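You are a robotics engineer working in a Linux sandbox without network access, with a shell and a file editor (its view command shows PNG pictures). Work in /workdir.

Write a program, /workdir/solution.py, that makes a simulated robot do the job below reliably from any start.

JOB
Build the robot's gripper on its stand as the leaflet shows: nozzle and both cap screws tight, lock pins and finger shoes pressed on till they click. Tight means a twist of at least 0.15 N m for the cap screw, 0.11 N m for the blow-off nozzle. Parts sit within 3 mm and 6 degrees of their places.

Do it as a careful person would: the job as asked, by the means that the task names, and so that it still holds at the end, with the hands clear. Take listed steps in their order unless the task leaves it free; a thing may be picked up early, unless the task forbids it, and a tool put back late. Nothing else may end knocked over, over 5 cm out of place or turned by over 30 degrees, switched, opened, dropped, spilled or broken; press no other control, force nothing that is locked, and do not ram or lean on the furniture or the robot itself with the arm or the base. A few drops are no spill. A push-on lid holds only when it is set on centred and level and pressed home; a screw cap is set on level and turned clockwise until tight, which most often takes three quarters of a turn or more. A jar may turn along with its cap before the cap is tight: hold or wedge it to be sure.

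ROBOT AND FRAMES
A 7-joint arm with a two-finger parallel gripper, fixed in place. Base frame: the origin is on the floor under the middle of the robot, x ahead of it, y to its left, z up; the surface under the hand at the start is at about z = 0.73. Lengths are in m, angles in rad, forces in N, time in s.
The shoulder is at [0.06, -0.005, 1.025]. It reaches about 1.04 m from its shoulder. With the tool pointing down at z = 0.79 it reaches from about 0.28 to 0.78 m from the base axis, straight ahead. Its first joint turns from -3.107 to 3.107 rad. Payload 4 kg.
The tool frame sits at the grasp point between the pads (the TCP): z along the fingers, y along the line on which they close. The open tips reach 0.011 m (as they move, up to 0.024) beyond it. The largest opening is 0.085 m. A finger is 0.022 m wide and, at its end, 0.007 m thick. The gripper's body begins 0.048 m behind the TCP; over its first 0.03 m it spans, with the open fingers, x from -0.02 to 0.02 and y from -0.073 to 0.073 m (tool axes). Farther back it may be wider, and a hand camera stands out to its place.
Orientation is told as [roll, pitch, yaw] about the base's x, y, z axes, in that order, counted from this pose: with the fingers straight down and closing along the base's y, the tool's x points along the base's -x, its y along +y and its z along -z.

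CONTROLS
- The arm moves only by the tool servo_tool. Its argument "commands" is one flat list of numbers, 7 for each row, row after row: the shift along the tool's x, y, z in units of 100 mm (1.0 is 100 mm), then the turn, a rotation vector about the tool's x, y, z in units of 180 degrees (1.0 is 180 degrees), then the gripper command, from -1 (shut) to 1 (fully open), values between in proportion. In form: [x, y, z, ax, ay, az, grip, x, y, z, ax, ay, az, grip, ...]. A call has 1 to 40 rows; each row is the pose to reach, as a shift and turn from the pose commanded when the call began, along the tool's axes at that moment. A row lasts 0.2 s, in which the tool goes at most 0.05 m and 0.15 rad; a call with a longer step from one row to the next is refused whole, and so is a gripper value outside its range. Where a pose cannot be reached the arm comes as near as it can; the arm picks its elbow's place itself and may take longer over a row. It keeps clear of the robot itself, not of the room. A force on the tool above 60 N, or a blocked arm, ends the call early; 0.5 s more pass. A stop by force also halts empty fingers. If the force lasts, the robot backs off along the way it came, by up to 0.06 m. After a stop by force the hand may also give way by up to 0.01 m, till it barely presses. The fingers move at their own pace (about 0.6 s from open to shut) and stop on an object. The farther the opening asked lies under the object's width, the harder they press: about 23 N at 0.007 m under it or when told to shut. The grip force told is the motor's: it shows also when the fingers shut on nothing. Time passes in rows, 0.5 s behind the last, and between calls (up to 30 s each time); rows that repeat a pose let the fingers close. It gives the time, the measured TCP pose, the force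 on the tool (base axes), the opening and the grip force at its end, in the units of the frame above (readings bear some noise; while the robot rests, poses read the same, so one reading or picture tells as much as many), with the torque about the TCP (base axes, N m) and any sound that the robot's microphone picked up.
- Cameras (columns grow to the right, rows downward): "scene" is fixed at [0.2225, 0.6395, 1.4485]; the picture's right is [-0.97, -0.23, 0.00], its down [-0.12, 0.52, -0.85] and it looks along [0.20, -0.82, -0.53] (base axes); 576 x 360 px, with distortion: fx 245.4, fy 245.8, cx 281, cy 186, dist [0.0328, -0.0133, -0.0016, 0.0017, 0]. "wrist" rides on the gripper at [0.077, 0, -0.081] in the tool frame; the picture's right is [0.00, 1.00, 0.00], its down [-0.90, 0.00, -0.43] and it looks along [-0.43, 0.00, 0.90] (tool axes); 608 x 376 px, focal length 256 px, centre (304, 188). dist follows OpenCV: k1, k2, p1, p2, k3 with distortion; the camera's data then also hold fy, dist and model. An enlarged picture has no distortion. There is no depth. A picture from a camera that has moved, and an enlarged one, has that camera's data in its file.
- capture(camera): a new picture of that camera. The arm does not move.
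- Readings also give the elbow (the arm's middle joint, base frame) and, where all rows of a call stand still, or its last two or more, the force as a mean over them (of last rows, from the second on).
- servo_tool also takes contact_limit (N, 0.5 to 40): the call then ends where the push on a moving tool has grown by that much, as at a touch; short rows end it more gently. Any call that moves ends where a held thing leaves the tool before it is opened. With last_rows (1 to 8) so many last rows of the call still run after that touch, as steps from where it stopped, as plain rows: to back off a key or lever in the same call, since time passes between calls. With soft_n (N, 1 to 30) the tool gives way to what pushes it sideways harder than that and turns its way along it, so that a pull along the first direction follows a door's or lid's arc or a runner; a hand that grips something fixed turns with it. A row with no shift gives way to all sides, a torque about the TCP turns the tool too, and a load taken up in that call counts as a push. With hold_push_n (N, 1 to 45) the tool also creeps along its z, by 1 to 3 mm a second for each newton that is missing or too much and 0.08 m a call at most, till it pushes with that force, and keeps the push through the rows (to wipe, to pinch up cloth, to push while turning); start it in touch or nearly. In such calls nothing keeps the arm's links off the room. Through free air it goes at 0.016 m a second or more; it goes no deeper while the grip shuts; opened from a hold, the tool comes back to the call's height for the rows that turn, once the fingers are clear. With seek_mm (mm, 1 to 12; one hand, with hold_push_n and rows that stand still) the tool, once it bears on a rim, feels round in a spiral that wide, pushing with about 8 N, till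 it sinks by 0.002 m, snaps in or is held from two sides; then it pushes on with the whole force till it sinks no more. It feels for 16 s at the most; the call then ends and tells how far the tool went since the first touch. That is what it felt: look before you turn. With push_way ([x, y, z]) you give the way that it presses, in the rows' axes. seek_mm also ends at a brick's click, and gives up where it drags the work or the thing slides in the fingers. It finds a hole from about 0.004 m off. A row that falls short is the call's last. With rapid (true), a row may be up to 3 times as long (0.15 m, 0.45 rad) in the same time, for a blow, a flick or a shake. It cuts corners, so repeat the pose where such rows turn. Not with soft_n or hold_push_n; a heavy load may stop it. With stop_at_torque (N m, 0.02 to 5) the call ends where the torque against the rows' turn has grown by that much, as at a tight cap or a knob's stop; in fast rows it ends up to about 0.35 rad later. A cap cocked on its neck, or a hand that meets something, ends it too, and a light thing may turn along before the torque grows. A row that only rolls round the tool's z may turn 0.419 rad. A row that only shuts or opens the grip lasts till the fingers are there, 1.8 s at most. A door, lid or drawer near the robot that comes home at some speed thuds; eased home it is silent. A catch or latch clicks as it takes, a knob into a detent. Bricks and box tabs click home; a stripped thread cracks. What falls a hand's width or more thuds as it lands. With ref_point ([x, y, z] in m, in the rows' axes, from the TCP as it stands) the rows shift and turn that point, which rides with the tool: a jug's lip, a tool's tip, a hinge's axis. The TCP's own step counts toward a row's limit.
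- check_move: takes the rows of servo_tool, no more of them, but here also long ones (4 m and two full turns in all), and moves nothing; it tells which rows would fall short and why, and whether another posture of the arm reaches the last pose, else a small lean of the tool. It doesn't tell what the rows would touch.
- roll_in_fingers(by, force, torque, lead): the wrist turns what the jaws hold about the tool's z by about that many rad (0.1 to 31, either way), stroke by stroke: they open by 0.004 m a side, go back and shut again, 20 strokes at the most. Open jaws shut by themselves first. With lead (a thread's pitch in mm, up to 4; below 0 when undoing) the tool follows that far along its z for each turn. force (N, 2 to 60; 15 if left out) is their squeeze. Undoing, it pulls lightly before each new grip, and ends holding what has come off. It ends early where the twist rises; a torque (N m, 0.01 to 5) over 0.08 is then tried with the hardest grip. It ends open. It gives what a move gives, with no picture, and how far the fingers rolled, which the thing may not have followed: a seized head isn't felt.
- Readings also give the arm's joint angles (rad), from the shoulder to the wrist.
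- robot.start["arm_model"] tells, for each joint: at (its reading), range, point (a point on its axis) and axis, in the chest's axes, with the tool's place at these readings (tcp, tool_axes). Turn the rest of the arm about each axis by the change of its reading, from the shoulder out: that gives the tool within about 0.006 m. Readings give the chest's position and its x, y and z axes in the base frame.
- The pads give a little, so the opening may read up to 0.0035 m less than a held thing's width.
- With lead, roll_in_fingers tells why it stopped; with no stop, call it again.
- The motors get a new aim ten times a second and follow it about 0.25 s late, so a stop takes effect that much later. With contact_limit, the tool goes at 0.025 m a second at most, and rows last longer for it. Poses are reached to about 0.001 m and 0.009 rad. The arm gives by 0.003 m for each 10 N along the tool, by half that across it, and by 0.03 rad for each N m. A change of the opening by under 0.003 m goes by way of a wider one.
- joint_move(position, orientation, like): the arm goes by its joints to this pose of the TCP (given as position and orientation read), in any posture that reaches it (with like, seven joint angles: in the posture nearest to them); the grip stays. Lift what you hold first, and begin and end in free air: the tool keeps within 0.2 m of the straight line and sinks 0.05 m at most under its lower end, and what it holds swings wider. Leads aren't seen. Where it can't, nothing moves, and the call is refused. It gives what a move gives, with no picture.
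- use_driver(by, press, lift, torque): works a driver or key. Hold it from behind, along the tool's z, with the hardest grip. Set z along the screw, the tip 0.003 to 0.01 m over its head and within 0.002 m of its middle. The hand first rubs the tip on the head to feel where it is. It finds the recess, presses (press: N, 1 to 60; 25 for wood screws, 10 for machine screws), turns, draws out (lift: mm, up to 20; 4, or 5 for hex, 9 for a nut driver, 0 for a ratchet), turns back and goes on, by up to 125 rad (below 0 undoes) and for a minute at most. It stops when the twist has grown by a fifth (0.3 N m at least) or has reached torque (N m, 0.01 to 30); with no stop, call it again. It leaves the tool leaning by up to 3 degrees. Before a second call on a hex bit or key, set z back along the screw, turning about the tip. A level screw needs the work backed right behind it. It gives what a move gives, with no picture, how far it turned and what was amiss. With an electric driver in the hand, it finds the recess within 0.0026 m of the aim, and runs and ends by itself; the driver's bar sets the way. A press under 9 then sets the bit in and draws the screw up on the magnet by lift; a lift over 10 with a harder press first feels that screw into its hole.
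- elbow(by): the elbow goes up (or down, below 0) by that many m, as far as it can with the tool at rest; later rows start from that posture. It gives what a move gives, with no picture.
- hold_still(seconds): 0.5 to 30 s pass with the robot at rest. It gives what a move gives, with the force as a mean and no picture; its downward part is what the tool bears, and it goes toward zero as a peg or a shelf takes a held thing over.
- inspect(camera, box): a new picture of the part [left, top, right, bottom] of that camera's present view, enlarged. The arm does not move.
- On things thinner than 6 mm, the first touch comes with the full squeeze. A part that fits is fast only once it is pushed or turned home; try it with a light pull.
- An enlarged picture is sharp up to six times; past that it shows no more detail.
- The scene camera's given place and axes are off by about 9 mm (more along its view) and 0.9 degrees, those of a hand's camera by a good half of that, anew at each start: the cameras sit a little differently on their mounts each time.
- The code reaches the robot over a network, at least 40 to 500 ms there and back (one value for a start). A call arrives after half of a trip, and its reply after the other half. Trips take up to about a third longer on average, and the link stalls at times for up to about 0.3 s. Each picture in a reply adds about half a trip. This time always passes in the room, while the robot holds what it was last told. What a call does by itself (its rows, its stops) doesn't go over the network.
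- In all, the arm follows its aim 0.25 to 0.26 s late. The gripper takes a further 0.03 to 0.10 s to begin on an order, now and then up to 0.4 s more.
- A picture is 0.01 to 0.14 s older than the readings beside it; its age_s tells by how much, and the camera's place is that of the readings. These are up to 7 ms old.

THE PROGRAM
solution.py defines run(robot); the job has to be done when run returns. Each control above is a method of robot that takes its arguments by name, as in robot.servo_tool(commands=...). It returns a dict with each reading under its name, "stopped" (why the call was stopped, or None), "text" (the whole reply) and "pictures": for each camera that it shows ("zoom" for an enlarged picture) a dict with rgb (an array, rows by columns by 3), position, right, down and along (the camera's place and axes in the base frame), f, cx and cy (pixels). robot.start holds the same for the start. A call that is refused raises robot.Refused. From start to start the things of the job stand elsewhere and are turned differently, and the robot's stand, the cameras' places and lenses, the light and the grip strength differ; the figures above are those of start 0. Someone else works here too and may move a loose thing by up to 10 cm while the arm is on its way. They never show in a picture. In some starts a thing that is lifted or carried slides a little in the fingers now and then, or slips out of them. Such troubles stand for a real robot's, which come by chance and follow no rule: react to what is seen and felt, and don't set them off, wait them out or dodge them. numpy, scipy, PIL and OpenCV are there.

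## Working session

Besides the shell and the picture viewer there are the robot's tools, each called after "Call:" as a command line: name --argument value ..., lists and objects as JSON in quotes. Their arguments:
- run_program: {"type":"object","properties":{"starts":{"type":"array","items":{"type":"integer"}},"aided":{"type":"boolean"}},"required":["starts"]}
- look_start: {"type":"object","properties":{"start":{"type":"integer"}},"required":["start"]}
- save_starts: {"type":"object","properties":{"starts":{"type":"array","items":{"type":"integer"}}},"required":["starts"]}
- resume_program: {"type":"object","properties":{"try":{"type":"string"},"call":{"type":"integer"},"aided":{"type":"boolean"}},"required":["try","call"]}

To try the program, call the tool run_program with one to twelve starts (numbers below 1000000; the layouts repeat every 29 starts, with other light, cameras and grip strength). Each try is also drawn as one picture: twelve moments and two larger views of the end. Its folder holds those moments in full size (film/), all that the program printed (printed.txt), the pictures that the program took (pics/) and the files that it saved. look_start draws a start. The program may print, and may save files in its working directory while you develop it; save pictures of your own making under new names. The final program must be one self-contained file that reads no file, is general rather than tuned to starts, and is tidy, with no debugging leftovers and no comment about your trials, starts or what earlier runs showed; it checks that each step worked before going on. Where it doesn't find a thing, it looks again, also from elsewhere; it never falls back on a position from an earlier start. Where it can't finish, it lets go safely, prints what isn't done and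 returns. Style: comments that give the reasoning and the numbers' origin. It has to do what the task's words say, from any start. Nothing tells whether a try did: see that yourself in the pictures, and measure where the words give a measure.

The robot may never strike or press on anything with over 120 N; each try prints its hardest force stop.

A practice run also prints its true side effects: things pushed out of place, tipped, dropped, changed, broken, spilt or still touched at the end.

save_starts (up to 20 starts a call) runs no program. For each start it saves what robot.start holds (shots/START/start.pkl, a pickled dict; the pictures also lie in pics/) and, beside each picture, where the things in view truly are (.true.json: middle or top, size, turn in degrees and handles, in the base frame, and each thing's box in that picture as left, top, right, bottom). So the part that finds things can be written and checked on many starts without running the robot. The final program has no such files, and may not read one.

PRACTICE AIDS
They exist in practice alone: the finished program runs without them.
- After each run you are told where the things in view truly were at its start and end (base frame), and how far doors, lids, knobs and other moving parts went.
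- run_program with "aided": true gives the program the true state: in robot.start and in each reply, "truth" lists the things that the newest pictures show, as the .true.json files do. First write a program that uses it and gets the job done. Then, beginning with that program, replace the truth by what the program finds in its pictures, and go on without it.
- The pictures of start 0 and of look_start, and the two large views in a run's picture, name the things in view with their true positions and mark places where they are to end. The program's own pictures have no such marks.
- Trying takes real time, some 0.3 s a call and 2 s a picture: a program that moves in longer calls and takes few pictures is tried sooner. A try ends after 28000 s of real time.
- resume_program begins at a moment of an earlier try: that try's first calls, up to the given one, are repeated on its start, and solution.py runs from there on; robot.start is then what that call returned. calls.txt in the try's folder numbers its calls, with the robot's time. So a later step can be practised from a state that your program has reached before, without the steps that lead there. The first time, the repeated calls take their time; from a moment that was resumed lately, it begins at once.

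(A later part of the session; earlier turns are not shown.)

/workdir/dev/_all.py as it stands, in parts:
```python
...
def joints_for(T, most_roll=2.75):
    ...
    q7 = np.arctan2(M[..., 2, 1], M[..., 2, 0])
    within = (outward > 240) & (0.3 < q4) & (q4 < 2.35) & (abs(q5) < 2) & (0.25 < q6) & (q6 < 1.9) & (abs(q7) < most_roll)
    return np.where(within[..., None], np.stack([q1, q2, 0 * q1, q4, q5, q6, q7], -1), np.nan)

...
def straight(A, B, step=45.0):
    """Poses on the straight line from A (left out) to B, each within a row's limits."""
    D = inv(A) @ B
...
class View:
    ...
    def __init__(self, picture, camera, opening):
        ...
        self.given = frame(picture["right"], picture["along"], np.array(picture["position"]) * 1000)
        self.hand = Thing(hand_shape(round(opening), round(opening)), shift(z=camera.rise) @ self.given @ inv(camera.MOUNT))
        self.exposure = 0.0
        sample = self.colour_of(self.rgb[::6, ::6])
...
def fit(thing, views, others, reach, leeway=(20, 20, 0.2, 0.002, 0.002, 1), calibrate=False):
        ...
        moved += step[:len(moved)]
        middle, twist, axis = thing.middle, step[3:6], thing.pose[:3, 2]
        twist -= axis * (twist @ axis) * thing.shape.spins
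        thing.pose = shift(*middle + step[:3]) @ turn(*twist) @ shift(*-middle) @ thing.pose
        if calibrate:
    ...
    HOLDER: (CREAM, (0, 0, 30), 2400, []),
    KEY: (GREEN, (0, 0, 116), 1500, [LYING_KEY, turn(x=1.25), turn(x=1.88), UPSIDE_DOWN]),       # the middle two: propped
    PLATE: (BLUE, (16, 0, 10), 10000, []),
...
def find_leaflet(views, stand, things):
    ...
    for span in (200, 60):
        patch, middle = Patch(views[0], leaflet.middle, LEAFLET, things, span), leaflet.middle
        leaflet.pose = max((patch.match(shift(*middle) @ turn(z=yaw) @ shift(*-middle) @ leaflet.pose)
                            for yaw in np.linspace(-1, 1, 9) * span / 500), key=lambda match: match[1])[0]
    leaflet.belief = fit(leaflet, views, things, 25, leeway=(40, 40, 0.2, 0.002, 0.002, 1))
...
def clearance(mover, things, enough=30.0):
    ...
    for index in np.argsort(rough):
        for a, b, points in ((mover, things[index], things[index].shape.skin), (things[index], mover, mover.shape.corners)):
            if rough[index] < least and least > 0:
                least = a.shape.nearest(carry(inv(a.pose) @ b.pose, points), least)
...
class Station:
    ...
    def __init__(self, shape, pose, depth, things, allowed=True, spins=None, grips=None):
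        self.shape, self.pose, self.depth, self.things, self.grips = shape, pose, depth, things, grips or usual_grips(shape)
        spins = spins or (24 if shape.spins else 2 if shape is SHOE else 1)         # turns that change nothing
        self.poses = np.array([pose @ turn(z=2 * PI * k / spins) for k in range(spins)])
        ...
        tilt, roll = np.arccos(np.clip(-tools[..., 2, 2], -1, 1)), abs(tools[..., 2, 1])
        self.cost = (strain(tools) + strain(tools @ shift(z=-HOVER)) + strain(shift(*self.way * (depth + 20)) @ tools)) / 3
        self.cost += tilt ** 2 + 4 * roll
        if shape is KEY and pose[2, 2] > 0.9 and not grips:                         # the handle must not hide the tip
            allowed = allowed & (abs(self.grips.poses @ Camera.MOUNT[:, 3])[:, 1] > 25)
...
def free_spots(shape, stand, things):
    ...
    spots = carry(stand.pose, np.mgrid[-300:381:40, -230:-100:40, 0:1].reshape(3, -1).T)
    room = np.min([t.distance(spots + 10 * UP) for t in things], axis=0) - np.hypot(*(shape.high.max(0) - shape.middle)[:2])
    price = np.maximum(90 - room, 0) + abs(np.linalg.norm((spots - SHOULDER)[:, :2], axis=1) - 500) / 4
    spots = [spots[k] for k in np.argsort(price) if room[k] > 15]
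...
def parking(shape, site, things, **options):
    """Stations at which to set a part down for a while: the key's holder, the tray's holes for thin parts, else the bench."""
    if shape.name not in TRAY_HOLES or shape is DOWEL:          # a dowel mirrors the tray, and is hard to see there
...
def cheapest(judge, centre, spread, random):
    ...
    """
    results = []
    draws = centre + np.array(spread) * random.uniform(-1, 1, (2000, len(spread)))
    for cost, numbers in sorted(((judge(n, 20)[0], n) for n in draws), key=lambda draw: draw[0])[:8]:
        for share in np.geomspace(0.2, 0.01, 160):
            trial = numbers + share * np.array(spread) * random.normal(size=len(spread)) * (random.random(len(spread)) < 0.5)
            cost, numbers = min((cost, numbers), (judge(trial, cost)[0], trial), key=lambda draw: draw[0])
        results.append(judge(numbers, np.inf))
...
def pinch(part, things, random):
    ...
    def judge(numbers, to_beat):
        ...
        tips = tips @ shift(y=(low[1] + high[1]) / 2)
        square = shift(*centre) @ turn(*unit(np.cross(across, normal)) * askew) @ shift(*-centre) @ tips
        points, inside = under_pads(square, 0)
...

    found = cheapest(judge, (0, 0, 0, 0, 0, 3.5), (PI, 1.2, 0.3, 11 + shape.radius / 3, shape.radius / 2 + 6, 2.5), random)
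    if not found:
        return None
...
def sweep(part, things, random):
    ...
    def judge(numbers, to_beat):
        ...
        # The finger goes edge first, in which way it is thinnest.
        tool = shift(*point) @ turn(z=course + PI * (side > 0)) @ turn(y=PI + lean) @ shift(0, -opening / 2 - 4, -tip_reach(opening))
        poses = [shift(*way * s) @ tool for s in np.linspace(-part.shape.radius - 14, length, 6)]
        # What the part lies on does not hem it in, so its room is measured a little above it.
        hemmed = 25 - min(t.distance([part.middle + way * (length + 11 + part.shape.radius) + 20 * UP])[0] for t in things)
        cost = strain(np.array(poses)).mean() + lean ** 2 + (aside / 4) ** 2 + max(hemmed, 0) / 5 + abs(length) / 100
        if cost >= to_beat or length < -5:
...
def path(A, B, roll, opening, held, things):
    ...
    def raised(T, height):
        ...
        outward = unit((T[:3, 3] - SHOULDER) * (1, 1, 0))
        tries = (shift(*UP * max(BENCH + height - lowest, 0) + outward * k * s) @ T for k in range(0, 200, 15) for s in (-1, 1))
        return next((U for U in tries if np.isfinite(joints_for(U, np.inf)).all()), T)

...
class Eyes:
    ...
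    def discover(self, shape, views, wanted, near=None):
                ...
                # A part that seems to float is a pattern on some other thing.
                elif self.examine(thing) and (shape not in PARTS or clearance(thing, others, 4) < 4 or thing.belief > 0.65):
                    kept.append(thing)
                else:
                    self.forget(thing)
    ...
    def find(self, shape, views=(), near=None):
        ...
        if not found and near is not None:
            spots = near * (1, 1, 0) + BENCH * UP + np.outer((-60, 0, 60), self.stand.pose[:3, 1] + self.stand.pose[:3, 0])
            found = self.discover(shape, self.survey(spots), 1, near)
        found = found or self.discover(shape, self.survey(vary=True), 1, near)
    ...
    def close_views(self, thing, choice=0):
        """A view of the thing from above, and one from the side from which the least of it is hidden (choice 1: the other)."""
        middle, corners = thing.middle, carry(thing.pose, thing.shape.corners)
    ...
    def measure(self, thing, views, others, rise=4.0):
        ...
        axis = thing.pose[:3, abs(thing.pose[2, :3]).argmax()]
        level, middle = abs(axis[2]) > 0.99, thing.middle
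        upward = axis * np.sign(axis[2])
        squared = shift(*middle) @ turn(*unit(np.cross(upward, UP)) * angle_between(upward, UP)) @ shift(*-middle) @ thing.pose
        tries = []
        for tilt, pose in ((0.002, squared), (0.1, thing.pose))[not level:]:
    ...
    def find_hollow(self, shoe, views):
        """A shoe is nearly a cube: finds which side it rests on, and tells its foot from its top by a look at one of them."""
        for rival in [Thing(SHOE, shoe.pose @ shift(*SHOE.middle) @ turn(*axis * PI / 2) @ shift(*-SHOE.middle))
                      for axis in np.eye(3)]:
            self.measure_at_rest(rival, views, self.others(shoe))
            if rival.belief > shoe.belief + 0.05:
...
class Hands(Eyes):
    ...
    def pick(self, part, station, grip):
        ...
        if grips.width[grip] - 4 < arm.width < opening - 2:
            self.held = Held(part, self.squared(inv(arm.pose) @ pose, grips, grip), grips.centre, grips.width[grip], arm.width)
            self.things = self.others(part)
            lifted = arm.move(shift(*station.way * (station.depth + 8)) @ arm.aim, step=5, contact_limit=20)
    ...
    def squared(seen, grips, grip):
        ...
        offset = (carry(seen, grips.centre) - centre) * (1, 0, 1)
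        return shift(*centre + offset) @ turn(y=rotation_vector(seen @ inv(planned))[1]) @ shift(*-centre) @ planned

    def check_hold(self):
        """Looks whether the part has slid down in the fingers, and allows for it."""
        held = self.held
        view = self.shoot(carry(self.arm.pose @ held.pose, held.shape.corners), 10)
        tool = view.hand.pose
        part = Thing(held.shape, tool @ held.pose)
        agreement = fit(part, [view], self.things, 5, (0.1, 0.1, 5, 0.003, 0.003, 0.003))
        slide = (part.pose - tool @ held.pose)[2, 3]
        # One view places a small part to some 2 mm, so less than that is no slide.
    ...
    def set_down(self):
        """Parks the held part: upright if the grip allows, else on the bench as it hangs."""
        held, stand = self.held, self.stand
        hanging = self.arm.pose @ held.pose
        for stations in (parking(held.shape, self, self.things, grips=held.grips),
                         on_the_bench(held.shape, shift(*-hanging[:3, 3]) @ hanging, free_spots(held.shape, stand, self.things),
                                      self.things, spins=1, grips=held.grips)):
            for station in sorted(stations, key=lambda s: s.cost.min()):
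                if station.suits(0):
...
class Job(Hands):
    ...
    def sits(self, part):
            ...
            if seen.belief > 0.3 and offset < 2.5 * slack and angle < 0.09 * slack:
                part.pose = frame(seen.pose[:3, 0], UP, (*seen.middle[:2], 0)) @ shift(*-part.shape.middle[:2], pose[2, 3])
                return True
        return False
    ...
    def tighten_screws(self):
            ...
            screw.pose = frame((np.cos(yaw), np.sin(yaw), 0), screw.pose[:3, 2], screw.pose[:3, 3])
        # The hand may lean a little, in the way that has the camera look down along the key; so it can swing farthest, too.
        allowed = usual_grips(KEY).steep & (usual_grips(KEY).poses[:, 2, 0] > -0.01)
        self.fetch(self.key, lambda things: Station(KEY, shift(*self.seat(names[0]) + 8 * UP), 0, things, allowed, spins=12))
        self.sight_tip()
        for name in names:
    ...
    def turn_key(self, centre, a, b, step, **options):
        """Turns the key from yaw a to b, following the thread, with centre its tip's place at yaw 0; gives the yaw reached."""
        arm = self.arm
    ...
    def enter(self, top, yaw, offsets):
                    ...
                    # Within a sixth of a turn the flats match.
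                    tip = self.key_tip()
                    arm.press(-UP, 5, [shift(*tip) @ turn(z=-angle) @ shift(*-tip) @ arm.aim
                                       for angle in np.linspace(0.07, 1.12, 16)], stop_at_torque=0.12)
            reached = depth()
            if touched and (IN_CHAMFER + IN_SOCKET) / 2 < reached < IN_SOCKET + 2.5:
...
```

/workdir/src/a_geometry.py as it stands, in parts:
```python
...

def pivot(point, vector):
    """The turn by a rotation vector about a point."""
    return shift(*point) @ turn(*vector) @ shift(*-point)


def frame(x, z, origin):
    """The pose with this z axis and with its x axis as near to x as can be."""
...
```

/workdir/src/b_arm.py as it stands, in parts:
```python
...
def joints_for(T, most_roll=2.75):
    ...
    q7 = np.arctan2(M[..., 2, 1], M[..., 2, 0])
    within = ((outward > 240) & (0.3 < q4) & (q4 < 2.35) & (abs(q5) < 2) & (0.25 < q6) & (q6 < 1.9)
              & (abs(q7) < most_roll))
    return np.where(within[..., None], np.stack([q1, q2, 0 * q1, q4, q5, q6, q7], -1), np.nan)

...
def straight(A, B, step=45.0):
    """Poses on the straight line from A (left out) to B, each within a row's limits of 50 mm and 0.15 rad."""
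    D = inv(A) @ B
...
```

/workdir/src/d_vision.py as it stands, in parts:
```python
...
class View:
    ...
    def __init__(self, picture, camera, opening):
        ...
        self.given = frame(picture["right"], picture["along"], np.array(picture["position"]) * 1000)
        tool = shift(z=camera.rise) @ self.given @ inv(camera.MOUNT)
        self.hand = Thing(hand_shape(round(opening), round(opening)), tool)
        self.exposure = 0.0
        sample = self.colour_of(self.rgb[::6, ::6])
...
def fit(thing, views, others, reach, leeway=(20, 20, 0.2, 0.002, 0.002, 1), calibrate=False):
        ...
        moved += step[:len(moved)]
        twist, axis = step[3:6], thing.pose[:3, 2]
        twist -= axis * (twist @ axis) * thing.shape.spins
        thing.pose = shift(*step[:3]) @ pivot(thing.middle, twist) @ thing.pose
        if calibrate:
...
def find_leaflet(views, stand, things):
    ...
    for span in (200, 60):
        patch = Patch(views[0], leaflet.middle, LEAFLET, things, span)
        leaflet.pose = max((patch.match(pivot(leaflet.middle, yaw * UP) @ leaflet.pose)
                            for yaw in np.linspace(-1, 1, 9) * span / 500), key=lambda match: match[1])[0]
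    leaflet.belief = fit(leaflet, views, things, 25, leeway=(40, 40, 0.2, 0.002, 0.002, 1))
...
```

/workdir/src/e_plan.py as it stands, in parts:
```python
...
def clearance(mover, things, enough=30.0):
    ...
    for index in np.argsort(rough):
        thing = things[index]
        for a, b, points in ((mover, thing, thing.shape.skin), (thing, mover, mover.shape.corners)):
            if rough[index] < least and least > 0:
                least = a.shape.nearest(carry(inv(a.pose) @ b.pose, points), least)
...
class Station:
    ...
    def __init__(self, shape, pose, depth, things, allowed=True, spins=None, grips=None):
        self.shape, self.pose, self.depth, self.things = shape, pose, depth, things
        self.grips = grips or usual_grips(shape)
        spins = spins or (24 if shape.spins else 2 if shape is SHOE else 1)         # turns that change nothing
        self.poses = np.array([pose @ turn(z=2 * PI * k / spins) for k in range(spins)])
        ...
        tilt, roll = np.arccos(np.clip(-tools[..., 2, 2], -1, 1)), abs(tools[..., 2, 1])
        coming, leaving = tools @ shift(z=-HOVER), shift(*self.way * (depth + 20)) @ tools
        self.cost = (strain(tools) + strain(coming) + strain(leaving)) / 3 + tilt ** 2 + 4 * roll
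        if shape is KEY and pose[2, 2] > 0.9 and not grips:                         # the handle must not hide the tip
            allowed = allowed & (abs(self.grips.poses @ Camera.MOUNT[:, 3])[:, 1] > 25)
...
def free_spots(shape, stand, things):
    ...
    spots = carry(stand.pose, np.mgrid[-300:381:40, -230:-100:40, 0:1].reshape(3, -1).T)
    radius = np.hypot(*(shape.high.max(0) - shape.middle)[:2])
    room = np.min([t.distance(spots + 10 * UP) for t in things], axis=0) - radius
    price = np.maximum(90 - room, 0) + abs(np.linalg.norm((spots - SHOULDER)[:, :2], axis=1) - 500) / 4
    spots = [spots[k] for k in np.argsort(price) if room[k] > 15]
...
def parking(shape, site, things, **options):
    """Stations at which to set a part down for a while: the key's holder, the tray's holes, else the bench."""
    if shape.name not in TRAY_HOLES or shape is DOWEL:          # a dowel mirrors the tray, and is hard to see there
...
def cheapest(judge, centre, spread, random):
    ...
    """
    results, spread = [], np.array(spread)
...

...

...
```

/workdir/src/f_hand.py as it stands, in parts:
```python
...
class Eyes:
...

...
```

```bash
cd /workdir; cat dev/ed.py; head -9 src/0_head.py; grep -c pivot\( src/*.py; cp -r src /tmp/src_before_tidy; python3 - <<'EOF'
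exec(open('/workdir/dev/ed.py').read())
sub('/workdir/src/a_geometry.py','''def frame(x, z, origin):''','''def pivot(point, vector):
    """The turn by a rotation vector about a point."""
    return shift(*point) @ turn(*vector) @ shift(*-point)


def frame(x, z, origin):''')
sub(V,'''        self.hand = Thing(hand_shape(round(opening), round(opening)), shift(z=camera.rise) @ self.given @ inv(camera.MOUNT))
''','''        tool = shift(z=camera.rise) @ self.given @ inv(camera.MOUNT)
        self.hand = Thing(hand_shape(round(opening), round(opening)), tool)
''')
sub(V,'''        middle, twist, axis = thing.middle, step[3:6], thing.pose[:3, 2]
''','''        twist, axis = step[3:6], thing.pose[:3, 2]
''')
sub(V,"thing.pose = shift(*middle + step[:3]) @ turn(*twist) @ shift(*-middle) @ thing.pose","thing.pose = shift(*step[:3]) @ pivot(thing.middle, twist) @ thing.pose")
sub(V,'''        patch, middle = Patch(views[0], leaflet.middle, LEAFLET, things, span), leaflet.middle
        leaflet.pose = max((patch.match(shift(*middle) @ turn(z=yaw) @ shift(*-middle) @ leaflet.pose)
''','''        patch = Patch(views[0], leaflet.middle, LEAFLET, things, span)
        leaflet.pose = max((patch.match(pivot(leaflet.middle, yaw * UP) @ leaflet.pose)
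''')
sub(V,"UPSIDE_DOWN]),       # the middle two: propped","UPSIDE_DOWN]),   # the middle two: propped")
sub(E,'''        for a, b, points in ((mover, things[index], things[index].shape.skin), (things[index], mover, mover.shape.corners)):
''','''        thing = things[index]
        for a, b, points in ((mover, thing, thing.shape.skin), (thing, mover, mover.shape.corners)):
''')
sub(E,'''        self.shape, self.pose, self.depth, self.things, self.grips = shape, pose, depth, things, grips or usual_grips(shape)
''','''        self.shape, self.pose, self.depth, self.things = shape, pose, depth, things
        self.grips = grips or usual_grips(shape)
''')
sub(E,'''        self.cost = (strain(tools) + strain(tools @ shift(z=-HOVER)) + strain(shift(*self.way * (depth + 20)) @ tools)) / 3
        self.cost += tilt ** 2 + 4 * roll
''','''        coming, leaving = tools @ shift(z=-HOVER), shift(*self.way * (depth + 20)) @ tools
        self.cost = (strain(tools) + strain(coming) + strain(leaving)) / 3 + tilt ** 2 + 4 * roll
''')
sub(E,'''    room = np.min([t.distance(spots + 10 * UP) for t in things], axis=0) - np.hypot(*(shape.high.max(0) - shape.middle)[:2])
''','''    radius = np.hypot(*(shape.high.max(0) - shape.middle)[:2])
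    room = np.min([t.distance(spots + 10 * UP) for t in things], axis=0) - radius
''')
sub(E,'''"""Stations at which to set a part down for a while: the key's holder, the tray's holes for thin parts, else the bench."""''',
      '''"""Stations at which to set a part down for a while: the key's holder, the tray's holes, else the bench."""''')
sub(E,'''            trial = numbers + share * np.array(spread) * random.normal(size=len(spread)) * (random.random(len(spread)) < 0.5)
''','''            trial = numbers + share * spread * random.normal(size=len(spread)) * (random.random(len(spread)) < 0.5)
''')
sub(E,'''    results = []
    draws = centre + np.array(spread) * random.uniform''','''    results, spread = [], np.array(spread)
    draws = centre + spread * random.uniform''')
sub(E,'''    found = cheapest(judge, (0, 0, 0, 0, 0, 3.5), (PI, 1.2, 0.3, 11 + shape.radius / 3, shape.radius / 2 + 6, 2.5), random)
''','''    spread = PI, 1.2, 0.3, 11 + shape.radius / 3, shape.radius / 2 + 6, 2.5
    found = cheapest(judge, (0, 0, 0, 0, 0, 3.5), spread, random)
''')
sub(E,"square = shift(*centre) @ turn(*unit(np.cross(across, normal)) * askew) @ shift(*-centre) @ tips","square = pivot(centre, unit(np.cross(across, normal)) * askew) @ tips")
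sub(E,'''        tool = shift(*point) @ turn(z=course + PI * (side > 0)) @ turn(y=PI + lean) @ shift(0, -opening / 2 - 4, -tip_reach(opening))
''','''        finger = shift(*point) @ turn(z=course + PI * (side > 0)) @ turn(y=PI + lean)
        tool = finger @ shift(0, -opening / 2 - 4, -tip_reach(opening))
''')
sub(E,'''        hemmed = 25 - min(t.distance([part.middle + way * (length + 11 + part.shape.radius) + 20 * UP])[0] for t in things)
''','''        above_end = part.middle + way * (length + 11 + part.shape.radius) + 20 * UP
        hemmed = 25 - min(t.distance([above_end])[0] for t in things)
''')
sub(E,'''        tries = (shift(*UP * max(BENCH + height - lowest, 0) + outward * k * s) @ T for k in range(0, 200, 15) for s in (-1, 1))
''','''        lift = UP * max(BENCH + height - lowest, 0)
        tries = (shift(*lift + outward * k * s) @ T for k in range(0, 200, 15) for s in (-1, 1))
''')
sub(F,'''                elif self.examine(thing) and (shape not in PARTS or clearance(thing, others, 4) < 4 or thing.belief > 0.65):
''','''                elif self.examine(thing) and (shape not in PARTS or clearance(thing, others, 4) < 4
                                              or thing.belief > 0.65):
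''')
sub(F,'''            spots = near * (1, 1, 0) + BENCH * UP + np.outer((-60, 0, 60), self.stand.pose[:3, 1] + self.stand.pose[:3, 0])
''','''            diagonal = self.stand.pose[:3, 0] + self.stand.pose[:3, 1]
            spots = near * (1, 1, 0) + BENCH * UP + np.outer((-60, 0, 60), diagonal)
''')
sub(F,'''"""A view of the thing from above, and one from the side from which the least of it is hidden (choice 1: the other)."""''',
      '''"""A view of the thing from above, and one from the side that hides least of it (choice 1: the other side)."""''')
sub(F,'''        level, middle = abs(axis[2]) > 0.99, thing.middle
        upward = axis * np.sign(axis[2])
        squared = shift(*middle) @ turn(*unit(np.cross(upward, UP)) * angle_between(upward, UP)) @ shift(*-middle) @ thing.pose
''','''        level, upward = abs(axis[2]) > 0.99, axis * np.sign(axis[2])
        squared = pivot(thing.middle, unit(np.cross(upward, UP)) * angle_between(upward, UP)) @ thing.pose
''')
sub(F,'''"""A shoe is nearly a cube: finds which side it rests on, and tells its foot from its top by a look at one of them."""
        for rival in [Thing(SHOE, shoe.pose @ shift(*SHOE.middle) @ turn(*axis * PI / 2) @ shift(*-SHOE.middle))
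                      for axis in np.eye(3)]:
''','''"""A shoe is nearly a cube: finds which side it rests on, and by a look at one end, which end is its foot."""
        for rival in [Thing(SHOE, shoe.pose @ pivot(SHOE.middle, axis * PI / 2)) for axis in np.eye(3)]:
''')
sub(F,'''            self.held = Held(part, self.squared(inv(arm.pose) @ pose, grips, grip), grips.centre, grips.width[grip], arm.width)
''','''            in_hand = self.squared(inv(arm.pose) @ pose, grips, grip)
            self.held = Held(part, in_hand, grips.centre, grips.width[grip], arm.width)
''')
sub(F,"return shift(*centre + offset) @ turn(y=rotation_vector(seen @ inv(planned))[1]) @ shift(*-centre) @ planned","return shift(*offset) @ pivot(centre, rotation_vector(seen @ inv(planned)) * (0, 1, 0)) @ planned")
sub(F,'''        held, stand = self.held, self.stand
        hanging = self.arm.pose @ held.pose
        for stations in (parking(held.shape, self, self.things, grips=held.grips),
                         on_the_bench(held.shape, shift(*-hanging[:3, 3]) @ hanging, free_spots(held.shape, stand, self.things),
                                      self.things, spins=1, grips=held.grips)):
''','''        held = self.held
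        hanging, spots = self.arm.pose @ held.pose, free_spots(held.shape, self.stand, self.things)
        hanging[:3, 3] = 0
        for stations in (parking(held.shape, self, self.things, grips=held.grips),
                         on_the_bench(held.shape, hanging, spots, self.things, spins=1, grips=held.grips)):
''')
sub(G,'''                part.pose = frame(seen.pose[:3, 0], UP, (*seen.middle[:2], 0)) @ shift(*-part.shape.middle[:2], pose[2, 3])
''','''                upright = frame(seen.pose[:3, 0], UP, (*seen.middle[:2], pose[2, 3]))
                part.pose = upright @ shift(*-part.shape.middle[:2])
''')
sub(G,'''        # The hand may lean a little, in the way that has the camera look down along the key; so it can swing farthest, too.
        allowed = usual_grips(KEY).steep & (usual_grips(KEY).poses[:, 2, 0] > -0.01)
        self.fetch(self.key, lambda things: Station(KEY, shift(*self.seat(names[0]) + 8 * UP), 0, things, allowed, spins=12))
''','''        # The hand may lean a little, in the way that has the camera look down along the key; so it swings farthest, too.
        grips, above = usual_grips(KEY), shift(*self.seat(names[0]) + 8 * UP)
        allowed = grips.steep & (grips.poses[:, 2, 0] > -0.01)
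        self.fetch(self.key, lambda things: Station(KEY, above, 0, things, allowed, spins=12))
''')
sub(G,'''"""Turns the key from yaw a to b, following the thread, with centre its tip's place at yaw 0; gives the yaw reached."""''',
      '''"""Turns the key from yaw a to b along the thread, with its tip at centre at yaw 0; gives the yaw reached."""''')
sub(G,'''                    tip = self.key_tip()
                    arm.press(-UP, 5, [shift(*tip) @ turn(z=-angle) @ shift(*-tip) @ arm.aim
                                       for angle in np.linspace(0.07, 1.12, 16)], stop_at_torque=0.12)
''','''                    poses = [pivot(self.key_tip(), -angle * UP) @ arm.aim for angle in np.linspace(0.07, 1.12, 16)]
                    arm.press(-UP, 5, poses, stop_at_torque=0.12)
''')
sub(A,'''each within a row's limits."""''','''each within a row's limits of 50 mm and 0.15 rad."""''')
sub(A,'''    within = (outward > 240) & (0.3 < q4) & (q4 < 2.35) & (abs(q5) < 2) & (0.25 < q6) & (q6 < 1.9) & (abs(q7) < most_roll)
''','''    within = ((outward > 240) & (0.3 < q4) & (q4 < 2.35) & (abs(q5) < 2) & (0.25 < q6) & (q6 < 1.9)
              & (abs(q7) < most_roll))
''')
print('all edits done')
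EOF
awk 'length>121 {print FILENAME": "length": "$0}' src/*.py | cut -c1-190
```

```text
def sub(f,a,b,n=1):
    s=open(f).read(); assert s.count(a)>=1,(f,a); assert n!=1 or s.count(a)==1,(f,a,s.count(a)); open(f,'w').write(s.replace(a,b))
def cut(f,a,b,new):
    s=open(f).read(); i=s.index(a); j=s.index(b,i); open(f,'w').write(s[:i]+new+s[j:])
A,C,V,E,F,G=('/workdir/src/'+n+'.py' for n in ('b_arm','c_shapes','d_vision','e_plan','f_hand','g_job'))
T='/workdir/dev/t_job.py'
"""Builds the gripper on its stand as the leaflet shows.

Every thing has a model of boxes and rods, whose edges are fitted to pictures of the wrist camera; the stand
serves to calibrate that camera. Grips and ways are planned clear of these models, and a part that lies or is
hard to get at is set down and gripped anew. Parts go in by feel. Each step is checked by a look, a click or
the torque, and is done again if it did not work.
"""
import functools
import itertools
src/0_head.py:0
src/a_geometry.py:0
src/b_arm.py:0
src/c_shapes.py:0
src/d_vision.py:0
src/e_plan.py:0
src/f_hand.py:0
src/g_job.py:0
all edits done
```

```bash
cd /workdir && wc -l src/* && timeout 560 python3 dev/mock.py 3 2>&1 | tail -20
```

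```text
    15 src/0_head.py
    67 src/a_geometry.py
   169 src/b_arm.py
   259 src/c_shapes.py
   471 src/d_vision.py
   354 src/e_plan.py
   493 src/f_hand.py
   314 src/g_job.py
  2142 total
547 calls, cpu 240
```

```bash
cd /workdir && python3 dev/build.py && wc -l solution.py && python3 -c "import ast;ast.parse(open('solution.py').read());print('ok')" && grep -n "print(\|open(\|truth" solution.py
```

```text
2142 solution.py
ok
1878:                    print(f"Trouble with {what}: {trouble}.")
1881:                print("Not done: " + ", ".join(what for what, _ in steps[index:]) + ".")
```

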